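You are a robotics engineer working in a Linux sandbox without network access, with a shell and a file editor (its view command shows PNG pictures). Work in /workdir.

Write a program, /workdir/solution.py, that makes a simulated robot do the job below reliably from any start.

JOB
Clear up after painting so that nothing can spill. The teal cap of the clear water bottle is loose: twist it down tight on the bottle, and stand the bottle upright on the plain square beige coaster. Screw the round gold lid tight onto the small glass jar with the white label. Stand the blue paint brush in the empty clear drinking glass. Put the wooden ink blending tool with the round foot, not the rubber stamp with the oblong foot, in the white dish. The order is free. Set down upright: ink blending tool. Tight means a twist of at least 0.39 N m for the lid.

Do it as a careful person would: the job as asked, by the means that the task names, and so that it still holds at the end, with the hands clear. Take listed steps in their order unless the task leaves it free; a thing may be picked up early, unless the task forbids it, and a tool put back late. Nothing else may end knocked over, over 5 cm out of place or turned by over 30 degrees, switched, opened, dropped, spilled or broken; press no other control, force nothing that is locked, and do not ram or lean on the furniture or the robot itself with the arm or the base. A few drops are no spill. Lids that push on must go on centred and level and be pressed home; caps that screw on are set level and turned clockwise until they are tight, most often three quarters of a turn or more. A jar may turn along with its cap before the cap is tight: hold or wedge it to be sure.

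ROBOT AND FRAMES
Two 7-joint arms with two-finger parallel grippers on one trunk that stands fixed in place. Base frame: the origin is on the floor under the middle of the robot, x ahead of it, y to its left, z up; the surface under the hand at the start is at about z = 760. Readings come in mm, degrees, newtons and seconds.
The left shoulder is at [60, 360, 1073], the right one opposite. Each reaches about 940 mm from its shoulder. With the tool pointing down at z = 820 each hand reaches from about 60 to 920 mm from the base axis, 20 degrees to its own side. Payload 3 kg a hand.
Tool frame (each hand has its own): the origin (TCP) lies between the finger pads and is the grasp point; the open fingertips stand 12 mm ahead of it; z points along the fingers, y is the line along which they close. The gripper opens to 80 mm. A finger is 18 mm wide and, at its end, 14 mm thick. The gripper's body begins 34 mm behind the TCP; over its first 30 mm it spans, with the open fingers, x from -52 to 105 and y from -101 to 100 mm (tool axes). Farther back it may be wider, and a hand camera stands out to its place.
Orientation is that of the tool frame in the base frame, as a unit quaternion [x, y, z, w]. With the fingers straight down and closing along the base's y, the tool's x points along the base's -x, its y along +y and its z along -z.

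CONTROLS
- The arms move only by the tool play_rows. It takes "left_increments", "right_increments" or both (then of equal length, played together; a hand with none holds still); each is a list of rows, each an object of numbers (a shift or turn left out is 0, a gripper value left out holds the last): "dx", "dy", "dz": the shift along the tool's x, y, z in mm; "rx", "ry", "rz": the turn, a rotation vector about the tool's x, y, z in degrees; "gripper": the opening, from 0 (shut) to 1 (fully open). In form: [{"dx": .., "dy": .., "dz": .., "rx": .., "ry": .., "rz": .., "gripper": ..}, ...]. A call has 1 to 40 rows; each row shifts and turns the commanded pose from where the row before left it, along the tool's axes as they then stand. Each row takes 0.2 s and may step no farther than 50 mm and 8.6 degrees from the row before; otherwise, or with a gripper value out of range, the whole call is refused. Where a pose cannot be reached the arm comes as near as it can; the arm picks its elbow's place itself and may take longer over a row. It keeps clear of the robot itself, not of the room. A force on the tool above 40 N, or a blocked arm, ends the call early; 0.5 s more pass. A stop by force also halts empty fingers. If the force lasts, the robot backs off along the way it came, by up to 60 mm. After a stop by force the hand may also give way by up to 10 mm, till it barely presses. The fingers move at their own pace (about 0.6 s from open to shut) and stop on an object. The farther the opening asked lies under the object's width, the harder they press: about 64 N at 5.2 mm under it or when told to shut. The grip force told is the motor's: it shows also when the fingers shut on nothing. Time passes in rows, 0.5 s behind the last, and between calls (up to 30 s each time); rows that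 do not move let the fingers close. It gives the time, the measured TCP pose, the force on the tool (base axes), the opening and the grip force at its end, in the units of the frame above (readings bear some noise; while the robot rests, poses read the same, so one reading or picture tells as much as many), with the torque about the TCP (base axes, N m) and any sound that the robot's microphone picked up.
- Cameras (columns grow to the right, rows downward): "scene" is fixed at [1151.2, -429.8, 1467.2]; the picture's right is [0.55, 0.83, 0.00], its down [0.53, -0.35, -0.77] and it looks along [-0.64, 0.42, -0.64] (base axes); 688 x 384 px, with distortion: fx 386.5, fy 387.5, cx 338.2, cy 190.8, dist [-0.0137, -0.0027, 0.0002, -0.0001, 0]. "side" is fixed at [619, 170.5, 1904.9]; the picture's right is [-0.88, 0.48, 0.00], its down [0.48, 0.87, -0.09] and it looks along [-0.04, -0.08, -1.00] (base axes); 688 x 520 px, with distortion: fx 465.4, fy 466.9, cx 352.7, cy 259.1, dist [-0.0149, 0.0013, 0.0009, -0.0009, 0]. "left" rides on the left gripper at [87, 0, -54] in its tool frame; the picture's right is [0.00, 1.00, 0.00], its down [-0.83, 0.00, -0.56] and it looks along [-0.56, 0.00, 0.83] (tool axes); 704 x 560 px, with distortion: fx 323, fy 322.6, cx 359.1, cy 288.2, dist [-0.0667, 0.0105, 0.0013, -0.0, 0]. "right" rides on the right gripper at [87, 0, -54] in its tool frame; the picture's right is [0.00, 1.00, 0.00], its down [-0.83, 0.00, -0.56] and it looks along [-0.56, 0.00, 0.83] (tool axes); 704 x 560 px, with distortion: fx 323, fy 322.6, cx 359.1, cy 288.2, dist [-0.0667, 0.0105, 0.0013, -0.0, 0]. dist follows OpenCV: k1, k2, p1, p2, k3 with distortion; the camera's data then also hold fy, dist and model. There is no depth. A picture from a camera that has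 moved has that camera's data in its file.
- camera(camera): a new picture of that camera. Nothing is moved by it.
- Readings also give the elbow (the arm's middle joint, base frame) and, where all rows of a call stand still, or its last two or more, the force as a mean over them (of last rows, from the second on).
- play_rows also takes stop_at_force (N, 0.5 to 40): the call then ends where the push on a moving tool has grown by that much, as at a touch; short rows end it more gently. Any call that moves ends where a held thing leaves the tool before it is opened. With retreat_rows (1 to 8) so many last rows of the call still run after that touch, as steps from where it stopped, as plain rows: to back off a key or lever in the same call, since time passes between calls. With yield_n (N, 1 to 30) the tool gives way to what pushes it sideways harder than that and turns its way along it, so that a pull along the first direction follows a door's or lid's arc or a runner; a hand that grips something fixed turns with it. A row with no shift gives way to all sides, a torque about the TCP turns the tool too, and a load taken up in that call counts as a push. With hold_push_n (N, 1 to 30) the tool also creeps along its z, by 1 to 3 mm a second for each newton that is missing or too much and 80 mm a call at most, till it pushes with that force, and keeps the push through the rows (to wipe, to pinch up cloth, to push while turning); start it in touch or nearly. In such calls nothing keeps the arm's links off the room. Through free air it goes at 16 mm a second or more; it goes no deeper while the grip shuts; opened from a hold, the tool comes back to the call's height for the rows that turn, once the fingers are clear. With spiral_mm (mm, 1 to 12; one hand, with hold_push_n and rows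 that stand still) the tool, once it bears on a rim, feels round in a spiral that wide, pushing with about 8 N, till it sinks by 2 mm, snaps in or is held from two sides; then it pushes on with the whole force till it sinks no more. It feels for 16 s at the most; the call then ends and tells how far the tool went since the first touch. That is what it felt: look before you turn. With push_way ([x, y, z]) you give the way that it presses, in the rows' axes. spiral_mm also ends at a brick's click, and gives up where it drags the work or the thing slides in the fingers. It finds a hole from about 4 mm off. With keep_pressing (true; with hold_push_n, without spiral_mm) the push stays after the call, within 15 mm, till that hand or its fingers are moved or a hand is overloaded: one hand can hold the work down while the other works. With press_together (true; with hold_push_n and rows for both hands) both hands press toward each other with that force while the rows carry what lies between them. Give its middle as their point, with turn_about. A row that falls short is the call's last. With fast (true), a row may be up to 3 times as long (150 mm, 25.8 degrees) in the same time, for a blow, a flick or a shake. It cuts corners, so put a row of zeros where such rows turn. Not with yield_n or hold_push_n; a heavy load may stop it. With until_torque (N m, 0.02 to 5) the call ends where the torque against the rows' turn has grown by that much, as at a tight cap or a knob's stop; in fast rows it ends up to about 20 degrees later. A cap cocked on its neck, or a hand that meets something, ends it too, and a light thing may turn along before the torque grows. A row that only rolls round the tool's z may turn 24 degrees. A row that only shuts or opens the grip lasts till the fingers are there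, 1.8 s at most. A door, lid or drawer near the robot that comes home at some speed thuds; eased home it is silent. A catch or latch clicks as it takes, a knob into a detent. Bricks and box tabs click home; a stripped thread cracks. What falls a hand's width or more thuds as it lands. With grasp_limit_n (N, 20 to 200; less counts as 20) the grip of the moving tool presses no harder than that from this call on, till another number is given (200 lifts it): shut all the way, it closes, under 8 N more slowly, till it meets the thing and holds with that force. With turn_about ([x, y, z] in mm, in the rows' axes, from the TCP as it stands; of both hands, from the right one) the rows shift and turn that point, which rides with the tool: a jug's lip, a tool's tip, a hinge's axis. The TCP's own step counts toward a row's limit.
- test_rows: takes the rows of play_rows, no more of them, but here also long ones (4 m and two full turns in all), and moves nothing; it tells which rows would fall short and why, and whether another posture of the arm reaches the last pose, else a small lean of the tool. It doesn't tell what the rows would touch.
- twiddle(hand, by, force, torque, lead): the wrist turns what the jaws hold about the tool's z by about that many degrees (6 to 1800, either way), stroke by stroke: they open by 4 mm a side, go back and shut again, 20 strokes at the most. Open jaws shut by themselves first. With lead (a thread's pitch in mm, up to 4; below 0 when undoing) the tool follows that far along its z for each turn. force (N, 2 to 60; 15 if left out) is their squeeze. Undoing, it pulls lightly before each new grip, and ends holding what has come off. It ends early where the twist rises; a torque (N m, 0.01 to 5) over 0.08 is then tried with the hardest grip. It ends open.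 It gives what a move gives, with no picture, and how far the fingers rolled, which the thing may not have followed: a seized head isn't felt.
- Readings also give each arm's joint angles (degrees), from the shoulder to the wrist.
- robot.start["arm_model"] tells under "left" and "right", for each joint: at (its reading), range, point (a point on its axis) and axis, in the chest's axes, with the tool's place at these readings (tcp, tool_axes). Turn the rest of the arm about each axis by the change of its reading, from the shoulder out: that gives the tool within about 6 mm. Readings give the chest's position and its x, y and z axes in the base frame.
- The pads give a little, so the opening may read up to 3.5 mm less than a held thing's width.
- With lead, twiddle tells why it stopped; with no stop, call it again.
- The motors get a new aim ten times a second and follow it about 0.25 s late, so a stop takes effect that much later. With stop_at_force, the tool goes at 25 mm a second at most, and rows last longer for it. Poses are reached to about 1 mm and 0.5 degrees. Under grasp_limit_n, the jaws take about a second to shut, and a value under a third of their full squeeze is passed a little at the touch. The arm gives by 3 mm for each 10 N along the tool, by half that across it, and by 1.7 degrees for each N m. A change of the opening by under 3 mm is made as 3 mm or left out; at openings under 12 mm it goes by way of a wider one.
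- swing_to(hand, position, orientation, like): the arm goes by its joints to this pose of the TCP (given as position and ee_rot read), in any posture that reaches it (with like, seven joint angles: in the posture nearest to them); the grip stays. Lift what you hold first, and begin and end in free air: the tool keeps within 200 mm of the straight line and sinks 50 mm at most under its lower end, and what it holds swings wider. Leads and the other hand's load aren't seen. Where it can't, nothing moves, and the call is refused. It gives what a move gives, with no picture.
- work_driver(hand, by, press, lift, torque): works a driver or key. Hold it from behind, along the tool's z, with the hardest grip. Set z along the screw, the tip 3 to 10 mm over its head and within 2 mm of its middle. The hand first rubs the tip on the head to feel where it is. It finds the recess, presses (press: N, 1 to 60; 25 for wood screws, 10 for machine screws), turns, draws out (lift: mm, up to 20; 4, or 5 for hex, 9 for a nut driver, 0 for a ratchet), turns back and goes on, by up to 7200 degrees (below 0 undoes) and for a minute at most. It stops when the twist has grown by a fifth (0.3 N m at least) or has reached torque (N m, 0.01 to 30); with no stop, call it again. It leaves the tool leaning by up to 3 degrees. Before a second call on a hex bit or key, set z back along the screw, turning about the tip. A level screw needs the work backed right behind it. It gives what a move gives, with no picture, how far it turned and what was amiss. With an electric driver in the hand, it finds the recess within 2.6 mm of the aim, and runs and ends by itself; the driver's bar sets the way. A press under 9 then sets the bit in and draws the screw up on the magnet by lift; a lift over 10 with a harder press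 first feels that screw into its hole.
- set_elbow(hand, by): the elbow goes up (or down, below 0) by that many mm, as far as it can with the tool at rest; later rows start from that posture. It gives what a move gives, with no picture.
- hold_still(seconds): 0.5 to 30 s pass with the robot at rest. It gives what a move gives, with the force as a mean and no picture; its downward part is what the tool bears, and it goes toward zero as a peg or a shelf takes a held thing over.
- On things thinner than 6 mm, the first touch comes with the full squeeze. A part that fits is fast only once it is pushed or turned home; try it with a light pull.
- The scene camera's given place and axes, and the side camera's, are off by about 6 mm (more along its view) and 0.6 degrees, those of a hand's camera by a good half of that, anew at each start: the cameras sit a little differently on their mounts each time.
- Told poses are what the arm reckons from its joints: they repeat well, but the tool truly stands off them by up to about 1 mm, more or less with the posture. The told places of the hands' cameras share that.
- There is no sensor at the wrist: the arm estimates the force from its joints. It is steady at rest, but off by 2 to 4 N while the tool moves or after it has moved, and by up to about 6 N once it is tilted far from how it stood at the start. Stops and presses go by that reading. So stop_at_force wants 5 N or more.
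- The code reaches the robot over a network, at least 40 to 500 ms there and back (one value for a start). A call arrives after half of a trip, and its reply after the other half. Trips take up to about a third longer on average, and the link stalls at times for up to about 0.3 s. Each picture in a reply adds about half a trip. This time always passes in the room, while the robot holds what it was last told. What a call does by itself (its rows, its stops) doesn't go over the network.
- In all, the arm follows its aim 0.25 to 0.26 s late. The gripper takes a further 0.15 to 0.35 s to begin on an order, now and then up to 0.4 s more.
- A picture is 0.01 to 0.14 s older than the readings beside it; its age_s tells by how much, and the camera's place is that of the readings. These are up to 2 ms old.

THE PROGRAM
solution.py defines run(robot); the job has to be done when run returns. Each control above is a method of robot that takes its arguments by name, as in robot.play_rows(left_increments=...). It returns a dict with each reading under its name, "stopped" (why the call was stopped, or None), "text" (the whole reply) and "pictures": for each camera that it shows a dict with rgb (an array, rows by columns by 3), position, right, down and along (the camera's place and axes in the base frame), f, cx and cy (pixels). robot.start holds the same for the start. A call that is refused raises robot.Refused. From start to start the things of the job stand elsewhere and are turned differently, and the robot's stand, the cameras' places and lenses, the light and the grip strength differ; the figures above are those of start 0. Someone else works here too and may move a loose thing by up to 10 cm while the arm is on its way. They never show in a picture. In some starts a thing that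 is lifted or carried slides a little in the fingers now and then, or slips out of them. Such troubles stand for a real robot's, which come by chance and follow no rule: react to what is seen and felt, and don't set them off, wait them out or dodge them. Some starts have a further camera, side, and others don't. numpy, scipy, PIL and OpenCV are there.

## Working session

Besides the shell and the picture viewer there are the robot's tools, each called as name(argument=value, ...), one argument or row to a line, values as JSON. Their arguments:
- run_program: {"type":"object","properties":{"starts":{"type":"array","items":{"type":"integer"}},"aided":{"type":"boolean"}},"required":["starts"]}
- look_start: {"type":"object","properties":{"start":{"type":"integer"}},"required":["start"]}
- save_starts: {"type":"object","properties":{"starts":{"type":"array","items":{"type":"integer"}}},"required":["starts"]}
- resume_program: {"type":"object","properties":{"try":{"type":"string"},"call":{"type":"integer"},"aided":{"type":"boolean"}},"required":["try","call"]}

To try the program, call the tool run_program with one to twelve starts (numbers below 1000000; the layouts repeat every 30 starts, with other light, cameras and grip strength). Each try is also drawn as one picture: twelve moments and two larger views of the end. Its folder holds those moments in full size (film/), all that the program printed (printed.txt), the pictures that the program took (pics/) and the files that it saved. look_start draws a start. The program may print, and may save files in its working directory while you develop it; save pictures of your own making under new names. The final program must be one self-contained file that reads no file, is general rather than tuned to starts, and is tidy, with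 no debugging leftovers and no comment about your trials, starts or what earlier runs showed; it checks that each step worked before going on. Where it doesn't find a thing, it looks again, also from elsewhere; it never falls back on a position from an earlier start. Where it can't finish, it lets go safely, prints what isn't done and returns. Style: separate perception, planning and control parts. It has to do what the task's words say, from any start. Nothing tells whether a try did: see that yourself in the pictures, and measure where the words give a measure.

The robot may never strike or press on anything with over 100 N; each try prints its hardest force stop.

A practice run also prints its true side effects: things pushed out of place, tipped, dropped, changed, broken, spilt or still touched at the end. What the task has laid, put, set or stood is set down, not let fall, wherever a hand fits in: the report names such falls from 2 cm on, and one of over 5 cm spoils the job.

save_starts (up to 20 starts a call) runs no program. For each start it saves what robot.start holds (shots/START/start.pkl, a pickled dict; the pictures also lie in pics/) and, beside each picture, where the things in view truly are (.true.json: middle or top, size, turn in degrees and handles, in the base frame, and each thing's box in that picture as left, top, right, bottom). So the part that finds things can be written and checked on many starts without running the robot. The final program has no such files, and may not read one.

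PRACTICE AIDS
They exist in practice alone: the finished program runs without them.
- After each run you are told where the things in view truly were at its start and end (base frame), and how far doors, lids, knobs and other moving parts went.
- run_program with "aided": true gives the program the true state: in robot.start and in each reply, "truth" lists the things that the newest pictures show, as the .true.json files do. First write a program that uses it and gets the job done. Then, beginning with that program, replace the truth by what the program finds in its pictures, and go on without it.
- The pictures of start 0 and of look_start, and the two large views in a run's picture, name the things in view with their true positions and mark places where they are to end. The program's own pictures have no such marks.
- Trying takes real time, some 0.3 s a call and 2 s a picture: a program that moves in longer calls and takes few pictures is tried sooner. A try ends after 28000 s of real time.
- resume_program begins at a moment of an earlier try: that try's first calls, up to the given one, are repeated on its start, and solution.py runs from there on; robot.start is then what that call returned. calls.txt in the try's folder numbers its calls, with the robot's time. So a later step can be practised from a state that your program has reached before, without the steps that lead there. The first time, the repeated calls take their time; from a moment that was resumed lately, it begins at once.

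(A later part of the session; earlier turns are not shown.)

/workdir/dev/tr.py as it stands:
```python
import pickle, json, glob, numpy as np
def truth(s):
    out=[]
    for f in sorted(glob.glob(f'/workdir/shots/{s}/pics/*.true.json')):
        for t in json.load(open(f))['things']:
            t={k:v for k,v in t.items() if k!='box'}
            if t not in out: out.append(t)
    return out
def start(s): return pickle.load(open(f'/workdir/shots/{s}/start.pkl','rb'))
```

```bash
cd /workdir && cat > dev/mont.py <<'E'
import cv2, numpy as np
def mont(ims, cols, out, size=None, labels=None):
    if size is None: size=(max(i.shape[1] for i in ims),max(i.shape[0] for i in ims))
    rows=(len(ims)+cols-1)//cols
    M=np.zeros((rows*size[1],cols*size[0],3),np.uint8)
    for k,im in enumerate(ims):
        if im.ndim==2: im=cv2.cvtColor(im,cv2.COLOR_GRAY2RGB)
        s=min(size[0]/im.shape[1],size[1]/im.shape[0])
        im=cv2.resize(im,(min(size[0],int(im.shape[1]*s)),min(size[1],int(im.shape[0]*s))),interpolation=cv2.INTER_AREA if s<1 else cv2.INTER_CUBIC)
        if labels: cv2.putText(im,str(labels[k]),(3,14),0,0.5,(255,255,0),1)
        r,c=divmod(k,cols)
        M[r*size[1]:r*size[1]+im.shape[0],c*size[0]:c*size[0]+im.shape[1]]=im
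    cv2.imwrite(out,M[...,::-1])
E
python3 -c "
import sys; sys.path.insert(0,'dev')
from tr import *; from mont import *
mont([start(s)['pictures']['left']['rgb'] for s in range(1,10)],3,'pics/m1.png',(620,493),list(range(1,10)))
mont([start(s)['pictures']['right']['rgb'] for s in range(1,10)],3,'pics/m2.png',(620,493),list(range(1,10)))
mont([start(s)['pictures']['scene']['rgb'] for s in range(1,10)],3,'pics/m3.png',None,list(range(1,10)))
import collections
D=collections.defaultdict(set)
for s in range(40):
    for t in truth(s):
        if t['name'] in ('ink pad lid','ink pad','sponge','rubber stamp','label print button','chipboard divider','washi tape roll','tape dispenser','stapler arm'): D[t['name']].add(str(t))
for n in D:
    for x in D[n]: print(x)
"
```

```text
{'name': 'ink pad lid', 'centre': [790.0, 220.0, 776.0], 'size': [90.0, 64.0, 10.0], 'yaw': -90.0, 'tilt': 0, 'foot_top_z': [771.0, 780.0]}
{'name': 'ink pad lid', 'centre': [740.0, 160.0, 776.0], 'size': [90.0, 64.0, 10.0], 'yaw': -90.0, 'tilt': 0, 'foot_top_z': [771.0, 780.0]}
{'name': 'ink pad lid', 'centre': [840.0, 60.0, 776.0], 'size': [90.0, 64.0, 10.0], 'yaw': -90.0, 'tilt': 0, 'foot_top_z': [771.0, 780.0]}
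{'name': 'ink pad lid', 'centre': [840.0, 170.0, 776.0], 'size': [90.0, 64.0, 10.0], 'yaw': -90.0, 'tilt': 0, 'foot_top_z': [771.0, 780.0]}
{'name': 'ink pad lid', 'centre': [790.0, 170.0, 776.0], 'size': [90.0, 64.0, 10.0], 'yaw': -90.0, 'tilt': 0, 'foot_top_z': [771.0, 780.0]}
{'name': 'ink pad lid', 'centre': [790.0, 60.0, 776.0], 'size': [90.0, 64.0, 10.0], 'yaw': -90.0, 'tilt': 0, 'foot_top_z': [771.0, 780.0]}
{'name': 'ink pad lid', 'centre': [740.0, 60.0, 776.0], 'size': [90.0, 64.0, 10.0], 'yaw': -90.0, 'tilt': 0, 'foot_top_z': [771.0, 780.0]}
{'name': 'ink pad lid', 'centre': [740.0, 170.0, 776.0], 'size': [90.0, 64.0, 10.0], 'yaw': -90.0, 'tilt': 0, 'foot_top_z': [771.0, 780.0]}
{'name': 'ink pad lid', 'centre': [740.0, 220.0, 776.0], 'size': [90.0, 64.0, 10.0], 'yaw': -90.0, 'tilt': 0, 'foot_top_z': [771.0, 780.0]}
{'name': 'ink pad lid', 'centre': [740.0, 270.0, 776.0], 'size': [90.0, 64.0, 10.0], 'yaw': -90.0, 'tilt': 0, 'foot_top_z': [771.0, 780.0]}
{'name': 'ink pad lid', 'centre': [790.0, 160.0, 776.0], 'size': [90.0, 64.0, 10.0], 'yaw': -90.0, 'tilt': 0, 'foot_top_z': [771.0, 780.0]}
{'name': 'ink pad lid', 'centre': [840.0, 220.0, 776.0], 'size': [90.0, 64.0, 10.0], 'yaw': -90.0, 'tilt': 0, 'foot_top_z': [771.0, 780.0]}
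{'name': 'ink pad lid', 'centre': [790.0, 110.0, 776.0], 'size': [90.0, 64.0, 10.0], 'yaw': -90.0, 'tilt': 0, 'foot_top_z': [771.0, 780.0]}
{'name': 'ink pad lid', 'centre': [790.0, 270.0, 776.0], 'size': [90.0, 64.0, 10.0], 'yaw': -90.0, 'tilt': 0, 'foot_top_z': [771.0, 780.0]}
{'name': 'ink pad lid', 'centre': [740.0, 110.0, 776.0], 'size': [90.0, 64.0, 10.0], 'yaw': -90.0, 'tilt': 0, 'foot_top_z': [771.0, 780.0]}
{'name': 'ink pad lid', 'centre': [840.0, 110.0, 776.0], 'size': [90.0, 64.0, 10.0], 'yaw': -90.0, 'tilt': 0, 'foot_top_z': [771.0, 780.0]}
{'name': 'ink pad', 'centre': [790.0, 160.0, 768.0], 'size': [90.0, 64.0, 16.0], 'yaw': -90.0, 'tilt': 0, 'foot_top_z': [760.0, 776.0]}
{'name': 'ink pad', 'centre': [740.0, 270.0, 768.0], 'size': [90.0, 64.0, 16.0], 'yaw': -90.0, 'tilt': 0, 'foot_top_z': [760.0, 776.0]}
{'name': 'ink pad', 'centre': [790.0, 170.0, 768.0], 'size': [90.0, 64.0, 16.0], 'yaw': -90.0, 'tilt': 0, 'foot_top_z': [760.0, 776.0]}
{'name': 'ink pad', 'centre': [740.0, 110.0, 768.0], 'size': [90.0, 64.0, 16.0], 'yaw': -90.0, 'tilt': 0, 'foot_top_z': [760.0, 776.0]}
{'name': 'ink pad', 'centre': [790.0, 60.0, 768.0], 'size': [90.0, 64.0, 16.0], 'yaw': -90.0, 'tilt': 0, 'foot_top_z': [760.0, 776.0]}
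{'name': 'ink pad', 'centre': [790.0, 220.0, 768.0], 'size': [90.0, 64.0, 16.0], 'yaw': -90.0, 'tilt': 0, 'foot_top_z': [760.0, 776.0]}
{'name': 'ink pad', 'centre': [740.0, 60.0, 768.0], 'size': [90.0, 64.0, 16.0], 'yaw': -90.0, 'tilt': 0, 'foot_top_z': [760.0, 776.0]}
{'name': 'ink pad', 'centre': [840.0, 110.0, 768.0], 'size': [90.0, 64.0, 16.0], 'yaw': -90.0, 'tilt': 0, 'foot_top_z': [760.0, 776.0]}
{'name': 'ink pad', 'centre': [790.0, 270.0, 768.0], 'size': [90.0, 64.0, 16.0], 'yaw': -90.0, 'tilt': 0, 'foot_top_z': [760.0, 776.0]}
{'name': 'ink pad', 'centre': [840.0, 170.0, 768.0], 'size': [90.0, 64.0, 16.0], 'yaw': -90.0, 'tilt': 0, 'foot_top_z': [760.0, 776.0]}
{'name': 'ink pad', 'centre': [840.0, 60.0, 768.0], 'size': [90.0, 64.0, 16.0], 'yaw': -90.0, 'tilt': 0, 'foot_top_z': [760.0, 776.0]}
{'name': 'ink pad', 'centre': [740.0, 160.0, 768.0], 'size': [90.0, 64.0, 16.0], 'yaw': -90.0, 'tilt': 0, 'foot_top_z': [760.0, 776.0]}
{'name': 'ink pad', 'centre': [790.0, 110.0, 768.0], 'size': [90.0, 64.0, 16.0], 'yaw': -90.0, 'tilt': 0, 'foot_top_z': [760.0, 776.0]}
{'name': 'ink pad', 'centre': [840.0, 220.0, 768.0], 'size': [90.0, 64.0, 16.0], 'yaw': -90.0, 'tilt': 0, 'foot_top_z': [760.0, 776.0]}
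{'name': 'ink pad', 'centre': [740.0, 220.0, 768.0], 'size': [90.0, 64.0, 16.0], 'yaw': -90.0, 'tilt': 0, 'foot_top_z': [760.0, 776.0]}
{'name': 'ink pad', 'centre': [740.0, 170.0, 768.0], 'size': [90.0, 64.0, 16.0], 'yaw': -90.0, 'tilt': 0, 'foot_top_z': [760.0, 776.0]}
{'name': 'sponge', 'centre': [695.0, 445.0, 776.0], 'corners': [[725.0, 400.0, 763.0], [725.0, 490.0, 763.0], [665.0, 490.0, 763.0], [665.0, 400.0, 789.0]], 'top_z': 792.0}
{'name': 'sponge', 'centre': [695.0, 345.0, 776.0], 'corners': [[725.0, 300.0, 763.0], [725.0, 390.0, 763.0], [665.0, 390.0, 763.0], [665.0, 300.0, 789.0]], 'top_z': 792.0}
{'name': 'sponge', 'centre': [695.0, 395.0, 776.0], 'corners': [[725.0, 350.0, 763.0], [725.0, 440.0, 763.0], [665.0, 440.0, 763.0], [665.0, 350.0, 789.0]], 'top_z': 792.0}
{'name': 'sponge', 'centre': [745.0, 395.0, 776.0], 'corners': [[775.0, 350.0, 763.0], [775.0, 440.0, 763.0], [715.0, 440.0, 763.0], [715.0, 350.0, 789.0]], 'top_z': 792.0}
{'name': 'sponge', 'centre': [795.0, 395.0, 776.0], 'corners': [[825.0, 350.0, 763.0], [825.0, 440.0, 763.0], [765.0, 440.0, 763.0], [765.0, 350.0, 789.0]], 'top_z': 792.0}
{'name': 'sponge', 'centre': [745.0, 445.0, 776.0], 'corners': [[775.0, 400.0, 763.0], [775.0, 490.0, 763.0], [715.0, 490.0, 763.0], [715.0, 400.0, 789.0]], 'top_z': 792.0}
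{'name': 'sponge', 'centre': [745.0, 345.0, 776.0], 'corners': [[775.0, 300.0, 763.0], [775.0, 390.0, 763.0], [715.0, 390.0, 763.0], [715.0, 300.0, 789.0]], 'top_z': 792.0}
{'name': 'sponge', 'centre': [795.0, 345.0, 776.0], 'corners': [[825.0, 300.0, 763.0], [825.0, 390.0, 763.0], [765.0, 390.0, 763.0], [765.0, 300.0, 789.0]], 'top_z': 792.0}
{'name': 'rubber stamp', 'centre': [790.0, 10.0, 792.0], 'size': [52.0, 32.0, 64.0], 'yaw': -90.0, 'tilt': 0, 'foot_top_z': [760.0, 824.0]}
{'name': 'rubber stamp', 'centre': [790.0, -40.0, 792.0], 'size': [52.0, 32.0, 64.0], 'yaw': -90.0, 'tilt': 0, 'foot_top_z': [760.0, 824.0]}
{'name': 'rubber stamp', 'centre': [790.0, 60.0, 792.0], 'size': [52.0, 32.0, 64.0], 'yaw': -90.0, 'tilt': 0, 'foot_top_z': [760.0, 824.0]}
{'name': 'rubber stamp', 'centre': [740.0, -40.0, 792.0], 'size': [52.0, 32.0, 64.0], 'yaw': -90.0, 'tilt': 0, 'foot_top_z': [760.0, 824.0]}
{'name': 'rubber stamp', 'centre': [840.0, -40.0, 792.0], 'size': [52.0, 32.0, 64.0], 'yaw': -90.0, 'tilt': 0, 'foot_top_z': [760.0, 824.0]}
{'name': 'rubber stamp', 'centre': [740.0, 60.0, 792.0], 'size': [52.0, 32.0, 64.0], 'yaw': -90.0, 'tilt': 0, 'foot_top_z': [760.0, 824.0]}
{'name': 'rubber stamp', 'centre': [840.0, 10.0, 792.0], 'size': [52.0, 32.0, 64.0], 'yaw': -90.0, 'tilt': 0, 'foot_top_z': [760.0, 824.0]}
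{'name': 'rubber stamp', 'centre': [740.0, 10.0, 792.0], 'size': [52.0, 32.0, 64.0], 'yaw': -90.0, 'tilt': 0, 'foot_top_z': [760.0, 824.0]}
{'name': 'label print button', 'centre': [862.0, 490.0, 822.0], 'handles': [[862.0, 490.0, 823.0]], 'moves': 'slides', 'axis': [0.0, 0.0, -1.0], 'now': -0.0, 'shut_open': [0.0, 2.0]}
{'name': 'label print button', 'centre': [862.0, 540.0, 822.0], 'handles': [[862.0, 540.0, 823.0]], 'moves': 'slides', 'axis': [0.0, 0.0, -1.0], 'now': -0.0, 'shut_open': [0.0, 2.0]}
{'name': 'label print button', 'centre': [812.0, 540.0, 822.0], 'handles': [[812.0, 540.0, 823.0]], 'moves': 'slides', 'axis': [0.0, 0.0, -1.0], 'now': -0.0, 'shut_open': [0.0, 2.0]}
{'name': 'chipboard divider', 'centre': [815.0, -194.0, 761.0], 'size': [98.0, 150.0, 2.0], 'yaw': -90.0, 'tilt': 0, 'foot_top_z': [760.0, 761.0]}
{'name': 'chipboard divider', 'centre': [815.0, -304.0, 761.0], 'size': [98.0, 150.0, 2.0], 'yaw': -92.0, 'tilt': 0, 'foot_top_z': [760.0, 761.0]}
{'name': 'chipboard divider', 'centre': [865.0, -244.0, 761.0], 'size': [98.0, 150.0, 2.0], 'yaw': -90.0, 'tilt': 0, 'foot_top_z': [760.0, 761.0]}
{'name': 'chipboard divider', 'centre': [865.0, -194.0, 761.0], 'size': [98.0, 150.0, 2.0], 'yaw': -90.0, 'tilt': 0, 'foot_top_z': [760.0, 761.0]}
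{'name': 'chipboard divider', 'centre': [815.0, -84.0, 761.0], 'size': [98.0, 150.0, 2.0], 'yaw': -88.0, 'tilt': 0, 'foot_top_z': [760.0, 761.0]}
{'name': 'chipboard divider', 'centre': [865.0, -354.0, 761.0], 'size': [98.0, 150.0, 2.0], 'yaw': -92.0, 'tilt': 0, 'foot_top_z': [760.0, 761.0]}
{'name': 'chipboard divider', 'centre': [815.0, -404.0, 761.0], 'size': [98.0, 150.0, 2.0], 'yaw': -92.0, 'tilt': 0, 'foot_top_z': [760.0, 761.0]}
{'name': 'chipboard divider', 'centre': [815.0, -244.0, 761.0], 'size': [98.0, 150.0, 2.0], 'yaw': -90.0, 'tilt': 0, 'foot_top_z': [760.0, 761.0]}
{'name': 'chipboard divider', 'centre': [865.0, -84.0, 761.0], 'size': [98.0, 150.0, 2.0], 'yaw': -88.0, 'tilt': 0, 'foot_top_z': [760.0, 761.0]}
{'name': 'chipboard divider', 'centre': [815.0, -294.0, 761.0], 'size': [98.0, 150.0, 2.0], 'yaw': -90.0, 'tilt': 0, 'foot_top_z': [760.0, 761.0]}
{'name': 'washi tape roll', 'centre': [800.0, -470.0, 767.0], 'size': [44.0, 44.0, 15.0], 'yaw': -90.0, 'tilt': 0, 'foot_top_z': [760.0, 775.0]}
{'name': 'washi tape roll', 'centre': [750.0, -420.0, 767.0], 'size': [44.0, 44.0, 15.0], 'yaw': -90.0, 'tilt': 0, 'foot_top_z': [760.0, 775.0]}
{'name': 'washi tape roll', 'centre': [750.0, -520.0, 767.0], 'size': [44.0, 44.0, 15.0], 'yaw': -90.0, 'tilt': 0, 'foot_top_z': [760.0, 775.0]}
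{'name': 'tape dispenser', 'centre': [1040.0, -200.0, 1048.0], 'size': [150.0, 58.0, 72.0], 'yaw': -10.0, 'tilt': 0, 'foot_top_z': [1012.0, 1084.0]}
{'name': 'stapler arm', 'centre': [1041.0, -70.0, 1053.0], 'handles': [[1000.0, -74.0, 1068.0]], 'moves': 'turns', 'axis': [0.09, -1.0, 0.0], 'pivot': [1099.0, -65.0, 1036.0], 'now': -0.0, 'shut_open': [0.0, 9.0]}
```

View /workdir/pics/m1.png

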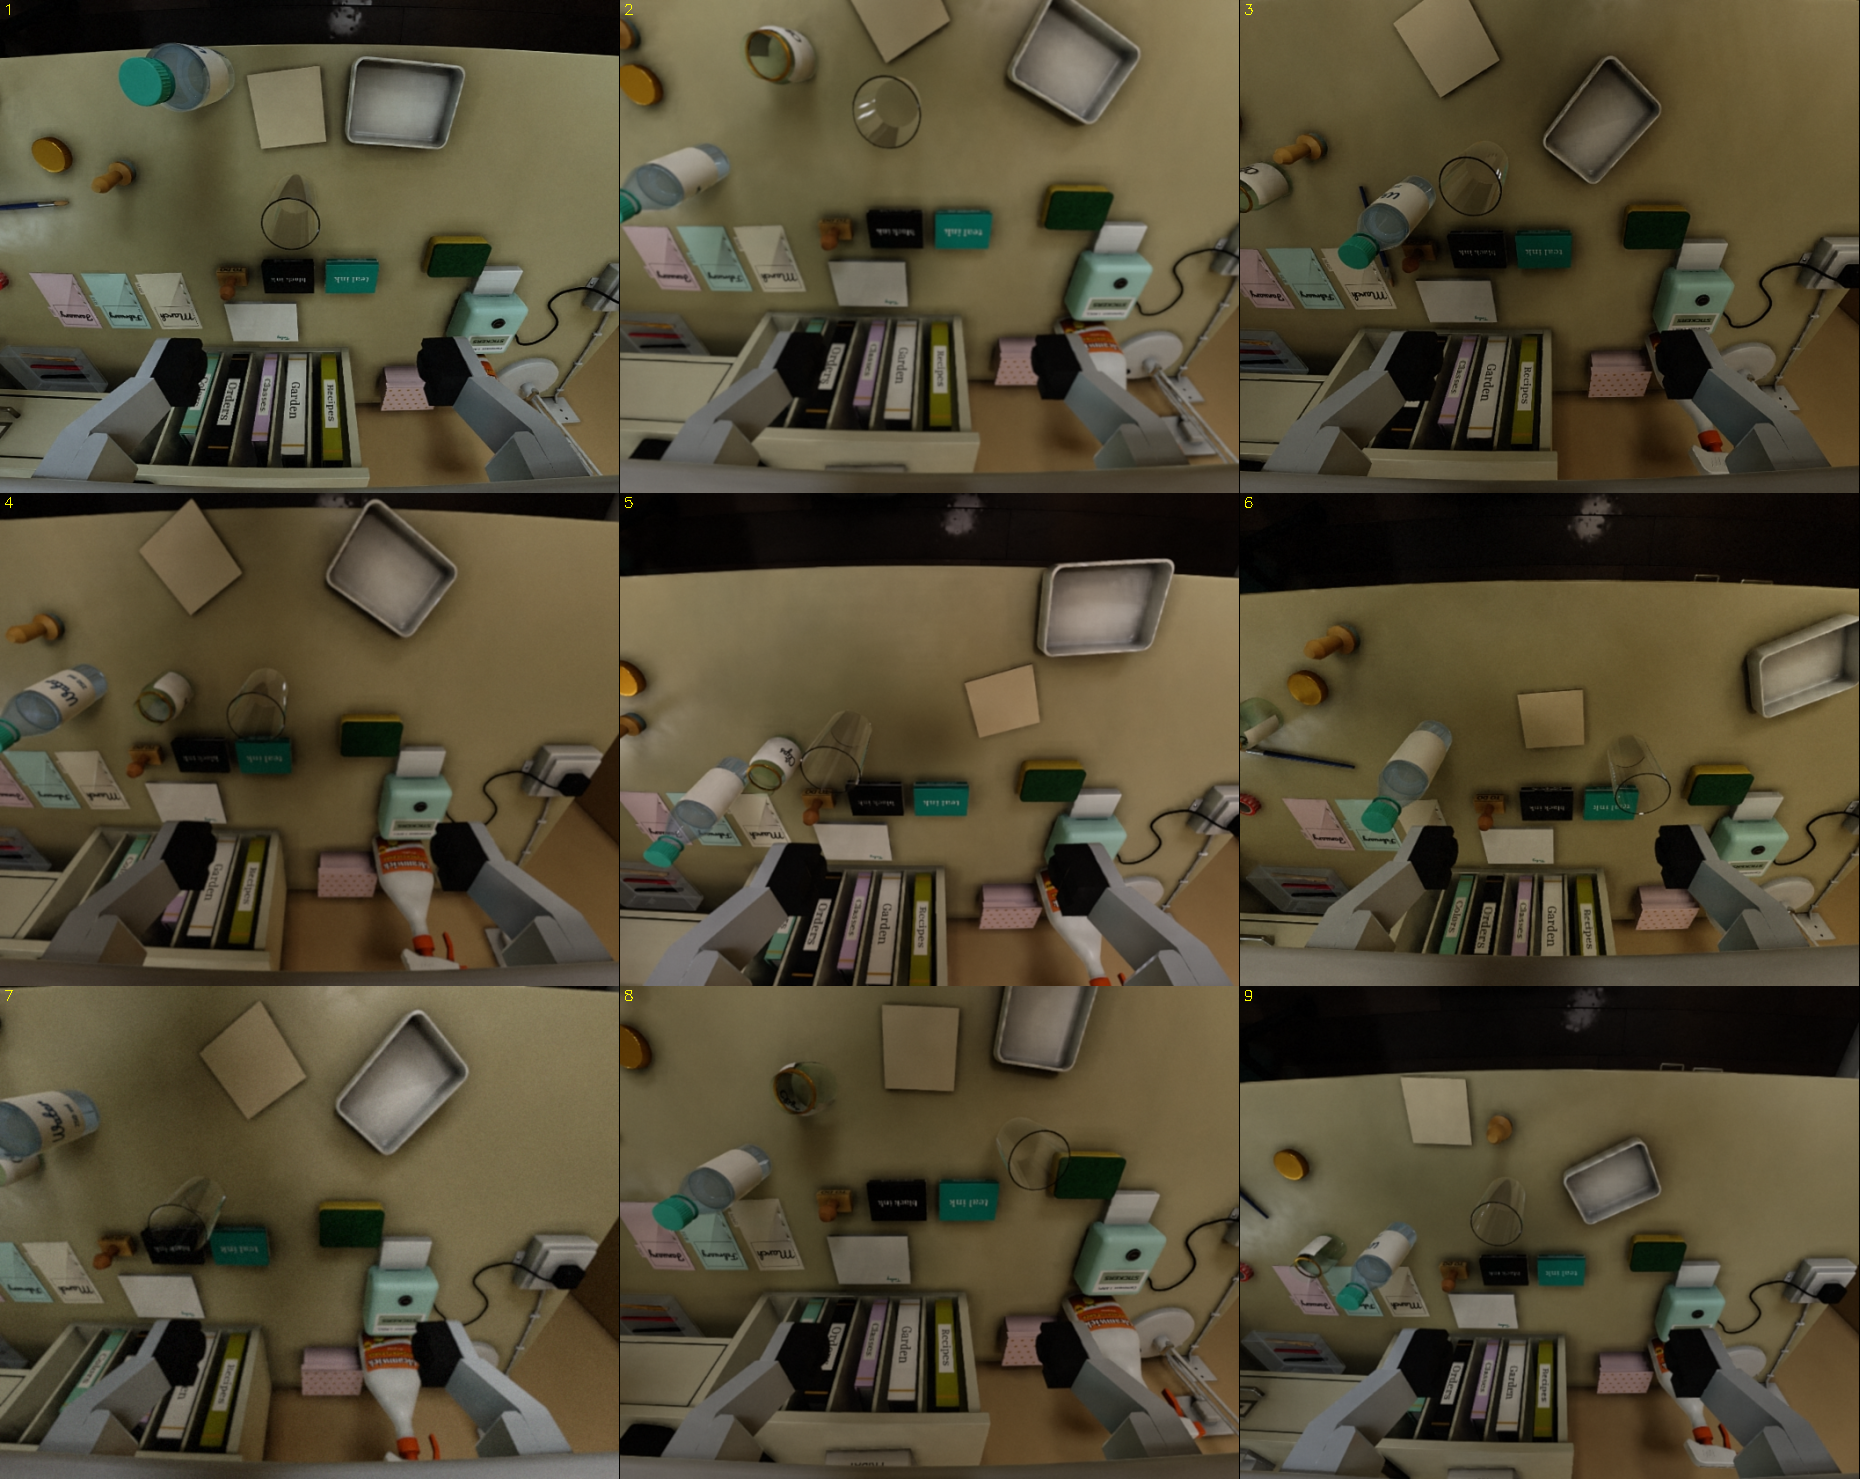

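View /workdir/pics/m2.png

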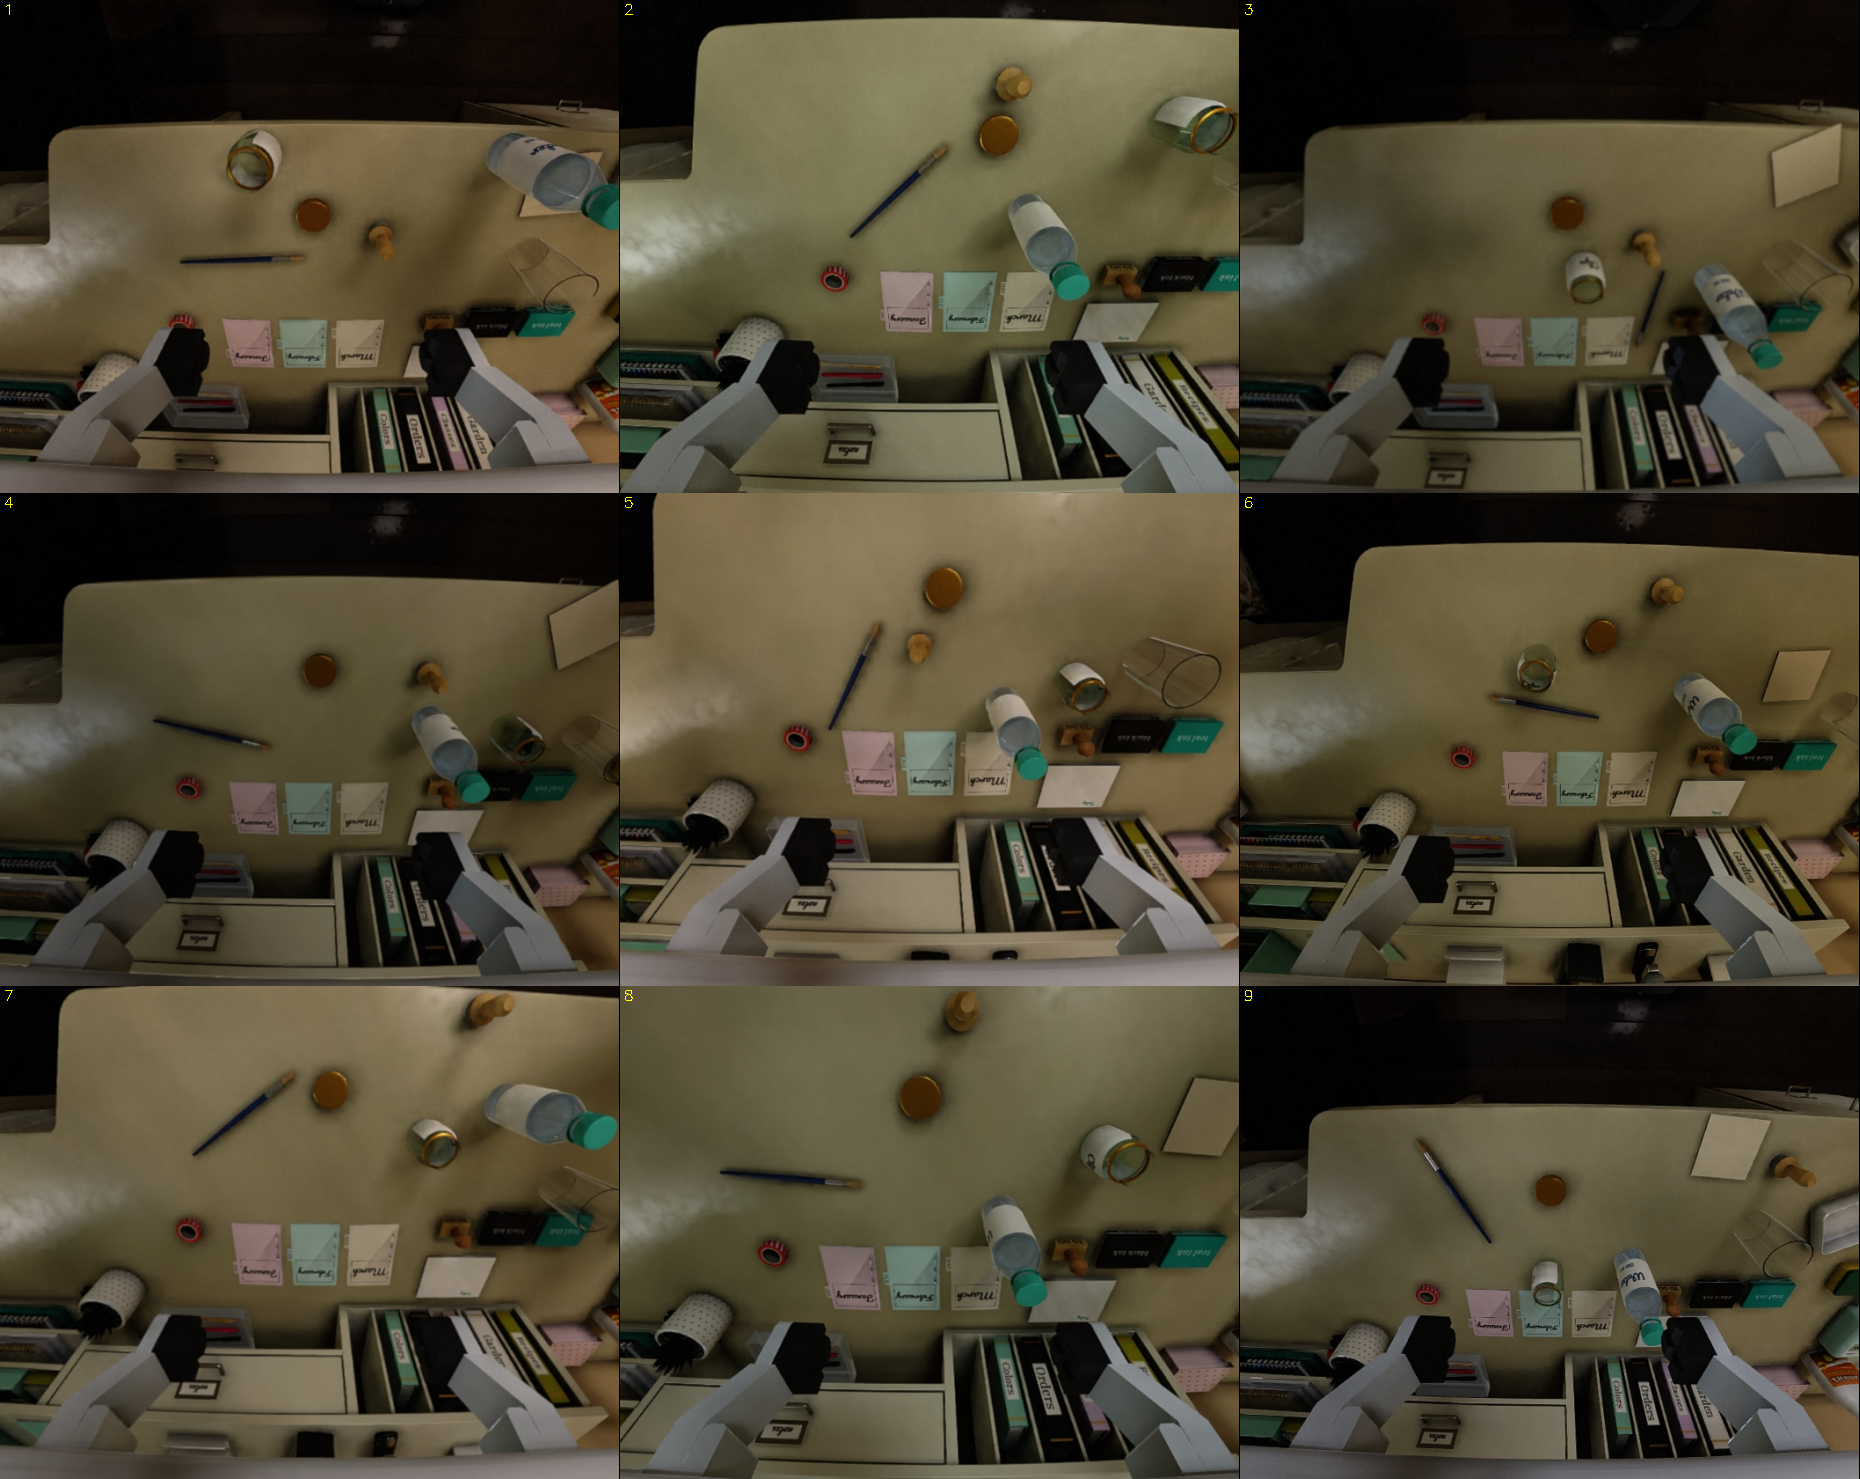

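View /workdir/pics/m3.png

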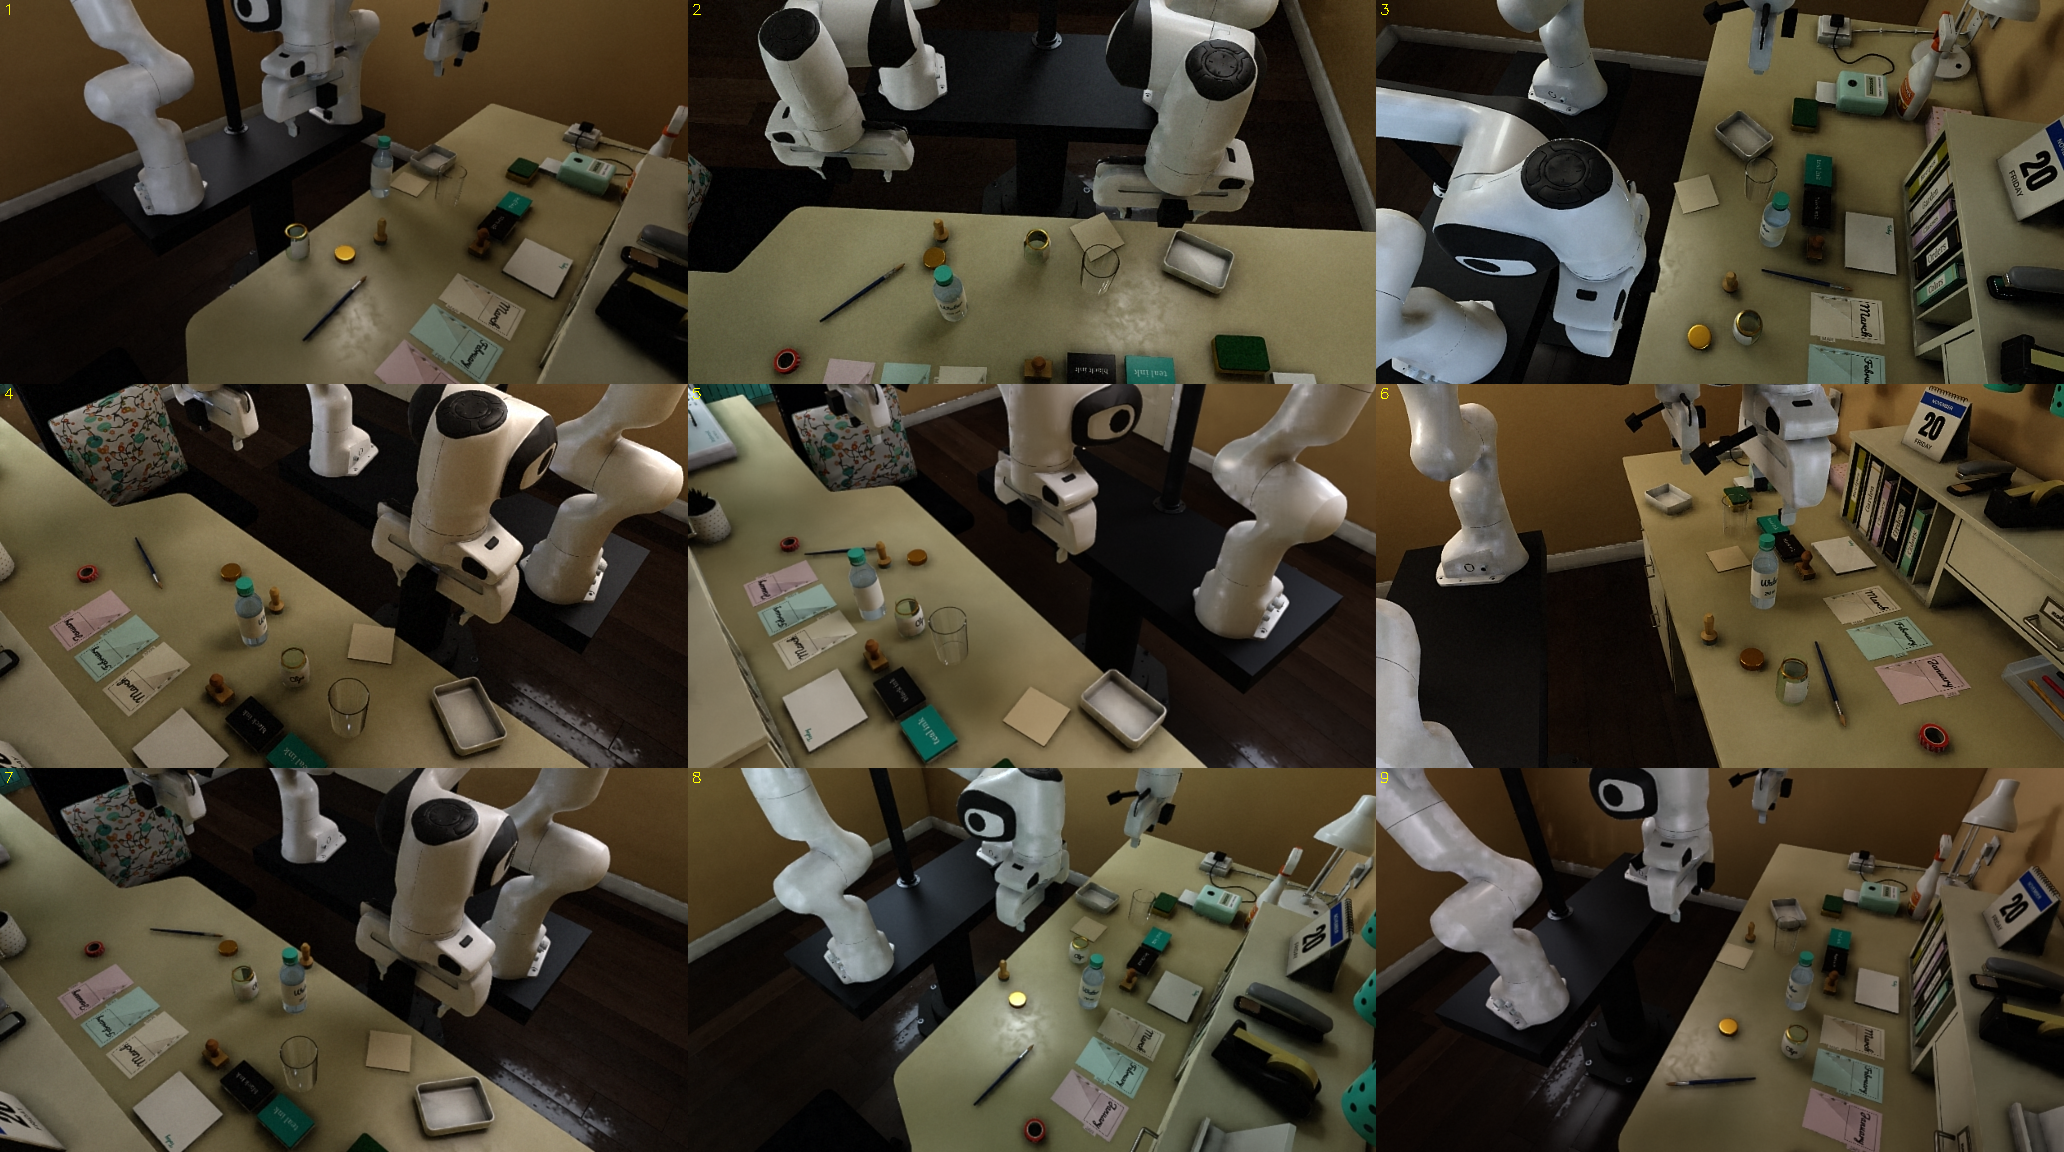

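```bash
cd /workdir && cat > dev/base.py <<'E'
import numpy as np, cv2, pickle
from scipy.spatial.transform import Rotation as Rot
def down(yaw=0.0, pitch=0.0):
    return Rot.from_euler('z',yaw,degrees=True).as_matrix()@np.diag([-1.,1,-1])@Rot.from_euler('y',pitch,degrees=True).as_matrix()
class B:
    def __init__(s,robot):
        s.r=robot; s.last=robot.start
    def call(s,name,**k):
        s.last=getattr(s.r,name)(**k); return s.last
    def pose(s,h): return np.array(s.last[h+'_position'],float),Rot.from_quat(s.last[h+'_ee_rot']).as_matrix()
    def rows(s,h,rows,**k): return s.call('play_rows',**{h+'_increments':rows},**k)
    def move(s,h,p=None,R=None,g=None,step=40,ang=8,**k):
        p0,R0=s.pose(h)
        p=p0 if p is None else np.array(p,float); R=R0 if R is None else R
        rv=Rot.from_matrix(R0.T@R).as_rotvec(degrees=True)
        n=max(1,int(np.ceil(max(np.linalg.norm(p-p0)/step,np.linalg.norm(rv)/ang))))
        rows=[]
        for i in range(n):
            Ri=R0@Rot.from_rotvec(rv*i/n,degrees=True).as_matrix()
            d=Ri.T@(p-p0)/n
            row=dict(zip(('dx','dy','dz','rx','ry','rz'),map(float,[*d,*(rv/n)])))
            if g is not None: row['gripper']=g
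            rows.append(row)
        for i in range(0,n,40):
            o=s.rows(h,rows[i:i+40],**k)
            if o['stopped']: break
        return o
    def say(s,h,tag=''):
        o=s.last; p,R=s.pose(h)
        yaw=np.degrees(np.arctan2(-R[0,1],R[1,1]))
        extra=[l for l in o['text'].split('\n') if not l.startswith(('left_','right_','chest','time_s'))]
        print(tag,'t',o['time_s'],p,'yaw %.1f'%yaw,'F',o[h+'_ft_force'],'T',o[h+'_wrist_torque'],'open',o[h+'_opening'],o[h+'_grasp_force'],'|',o['stopped'],extra)
def T(o,name,hi=None):
    tr=o['truth']
    if isinstance(tr,dict): tr=tr.get('things',tr)
    for t in tr:
        if t['name']==name and (hi is None or (t['size'][0]<40)==hi): return t
E
cat dev/base.py - > solution.py <<'E'
def run(robot):
    b=B(robot); s=robot.start
    print(type(s['truth']), str(s['truth'])[:300])
    cap=np.array(T(s,'lid',True)['centre']); lid=np.array(T(s,'lid',False)['centre']); jar=np.array(T(s,'clip jar')['centre'])
    h='left'
    o=b.move(h,cap+[0,0,70],down(0)); print(o['text'],list(o),list(o['pictures']))
    b.move(h,cap+[0,0,70],down(100))
    b.move(h,cap+[0,0,2],g=0.6); b.say(h,'at cap')
    b.rows(h,[{'gripper':0}],grasp_limit_n=60); b.say(h,'grip')
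    for i in range(6):
        b.rows(h,[{'rz':5}]*3); b.say(h,'turn'); print(T(b.last,'lid',True),T(b.last,'water bottle'))
    for i in range(8):
        b.rows(h,[{'rz':5}]*4,hold_push_n=30); b.say(h,'turn press'); print(T(b.last,'lid',True),T(b.last,'water bottle'))
    b.rows(h,[{'gripper':0.7}]); b.say(h,'open')
    b.move(h,cap+[0,0,150]); b.move(h,[500,300,1100],down(0))
    h='right'
    b.move(h,lid+[0,0,100],down(0))
    b.move(h,lid+[0,0,7]); b.say(h,'at lid')
    b.rows(h,[{'gripper':0}],grasp_limit_n=60); b.say(h,'grip')
    b.move(h,lid+[0,0,150]); b.move(h,[*jar[:2],900],down(120)); b.say(h,'over')
    b.move(h,[*jar[:2],870],down(120)); b.say(h,'over')
    b.move(h,[*jar[:2],840],step=2,stop_at_force=6); b.say(h,'touch'); print(T(b.last,'lid',False),T(b.last,'clip jar'))
    for k in range(2):
        for i in range(8):
            b.rows(h,[{'rz':7.5}]*4,hold_push_n=10 if k==0 else 30,until_torque=0.6); b.say(h,'turn press'); print(T(b.last,'lid',False),T(b.last,'clip jar'))
            if b.last['stopped']: break
        b.rows(h,[{'gripper':0.8}]); b.say(h,'open')
        if k==0:
            b.rows(h,[{'rz':-24}]*10)
            b.rows(h,[{'gripper':0}],grasp_limit_n=60); b.say(h,'grip')
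    b.move(h,[*jar[:2],1000])
E
```

```text
(no output)
```

run_program(
  starts=[0],
  aided=true,
)

```text
start 0: the program ran to its end; ended at 86 s after 49 calls; force stops 0; side effects: none; picture: runs/003_start0/film.png
truly, at the start (base frame, mm): water bottle middle [543.0, 130.0, 844.0], turned -130.0 degrees; chipboard blank middle [557.0, 229.0, 762.0], turned -167.0 degrees; clip jar middle [673.0, -335.0, 804.0], turned -154.0 degrees; paint brush middle [755.0, -207.0, 764.0], turned 87.0 degrees; water jar top [694.0, 133.0, 769.0], turned 64.0 degrees; ink blending tool middle [744.0, 13.0, 795.0], turned -13.0 degrees; sponge dish middle [619.0, 448.0, 776.0], turned -143.0 degrees; lid middle [543.0, 130.0, 926.0], turned -130.0 degrees; brush water glass middle [694.0, 133.0, 810.0], turned 64.0 degrees; lid middle [620.0, -220.0, 767.0], turned -90.0 degrees; ink pad lid middle [840.0, 220.0, 776.0], turned -90.0 degrees; ink pad middle [840.0, 220.0, 768.0], turned -90.0 degrees; sponge middle [795.0, 395.0, 776.0]; ink pad lid middle [840.0, 110.0, 776.0], turned -90.0 degrees
truly, at the end (base frame, mm): water bottle middle [545.0, 130.0, 844.0], turned 147.0 degrees; chipboard blank middle [557.0, 229.0, 762.0], turned -167.0 degrees; clip jar middle [688.0, -340.0, 804.0], turned -21.0 degrees; paint brush middle [755.0, -207.0, 764.0], turned 87.0 degrees; water jar top [694.0, 133.0, 769.0], turned 64.0 degrees; ink blending tool middle [744.0, 13.0, 795.0], turned -13.0 degrees; sponge dish middle [619.0, 448.0, 776.0], turned -143.0 degrees; lid middle [688.0, -340.0, 844.0], turned -79.0 degrees; lid middle [545.0, 130.0, 925.0], turned -20.0 degrees; washi tape roll middle [850.0, -470.0, 767.0], turned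 -90.0 degrees; chipboard divider middle [915.0, -354.0, 761.0], turned -92.0 degrees; chipboard divider middle [915.0, -244.0, 761.0], turned -90.0 degrees; chipboard divider middle [915.0, -134.0, 761.0], turned -88.0 degrees; brush water glass middle [694.0, 133.0, 810.0], turned 64.0 degrees; rubber stamp middle [840.0, 10.0, 792.0], turned -90.0 degrees; sponge middle [795.0, 395.0, 776.0]
 88.0], 'yaw': 130.0, 'tilt': 0, 'foot_top_z': [760.0, 848.0]}
turn press t 76.3 [ 675.1 -331.4  842.6] yaw 0.9 F [-8.3, 5.3, 28.8] T [0.56, 0.23, 0.31] open 46.3 63.9 | None ["right joints allow a turn about the tool's z of: [150.0, -240.0]"]
{'name': 'lid', 'centre': [675.0, -331.0, 844.0], 'size': [47.0, 47.0, 15.0], 'yaw': 42.0, 'tilt': 0, 'foot_top_z': [836.0, 852.0]} {'name': 'clip jar', 'centre': [675.0, -331.0, 804.0], 'size': [56.0, 56.0, 88.0], 'yaw': 99.0, 'tilt': 0, 'foot_top_z': [760.0, 848.0]}
turn press t 77.8 [ 676.9 -331.8  842.7] yaw -29.0 F [-2.0, 4.3, 30.5] T [0.67, 0.11, 0.25] open 46.3 63.9 | None ["right joints allow a turn about the tool's z of: [120.0, -270.0]"]
{'name': 'lid', 'centre': [677.0, -332.0, 844.0], 'size': [47.0, 47.0, 15.0], 'yaw': 12.0, 'tilt': 0, 'foot_top_z': [836.0, 852.0]} {'name': 'clip jar', 'centre': [676.0, -332.0, 804.0], 'size': [56.0, 56.0, 88.0], 'yaw': 70.0, 'tilt': 0, 'foot_top_z': [760.0, 848.0]}
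turn press t 79.2 [ 678.4 -331.2  842.7] yaw -59.0 F [-0.5, 4.5, 29.9] T [0.26, -0.2, 0.13] open 46.3 64.0 | None ["right joints allow a turn about the tool's z of: [90.0, -300.0]"]
{'name': 'lid', 'centre': [678.0, -331.0, 844.0], 'size': [47.0, 47.0, 15.0], 'yaw': -18.0, 'tilt': 0, 'foot_top_z': [836.0, 852.0]} {'name': 'clip jar', 'centre': [678.0, -331.0, 804.0], 'size': [56.0, 56.0, 88.0], 'yaw': 40.0, 'tilt': 0, 'foot_top_z': [760.0, 848.0]}
turn press t 80.7 [ 679.5 -332.8  842.6] yaw -89.2 F [1.6, 1.1, 30.3] T [-0.01, -0.24, 0.23] open 46.3 64.0 | None ["right joints allow a turn about the tool's z of: [60.0, -330.0]"]
{'name': 'lid', 'centre': [679.0, -333.0, 844.0], 'size': [47.0, 47.0, 15.0], 'yaw': -48.0, 'tilt': 0, 'foot_top_z': [836.0, 852.0]} {'name': 'clip jar', 'centre': [679.0, -333.0, 804.0], 'size': [56.0, 56.0, 88.0], 'yaw': 10.0, 'tilt': 0, 'foot_top_z': [760.0, 848.0]}
turn press t 82.1 [ 679.8 -335.3  842.8] yaw -119.4 F [6.3, 0.1, 29.6] T [-0.5, -0.02, 0.27] open 46.3 64.3 | None ["right joints allow a turn about the tool's z of: [30.0, -360.0]"]
{'name': 'lid', 'centre': [680.0, -335.0, 844.0], 'size': [47.0, 47.0, 15.0], 'yaw': -79.0, 'tilt': 0, 'foot_top_z': [836.0, 852.0]} {'name': 'clip jar', 'centre': [680.0, -335.0, 804.0], 'size': [56.0, 56.0, 88.0], 'yaw': -21.0, 'tilt': 0, 'foot_top_z': [760.0, 848.0]}
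open t 85.0 [ 681.4 -336.2  843.8] yaw -119.5 F [-0.5, 0.5, -1.9] T [-0.1, 0.02, 0.06] open 64.3 0.0 | None ["right joints allow a turn about the tool's z of: [30.0, -360.0]"]
```

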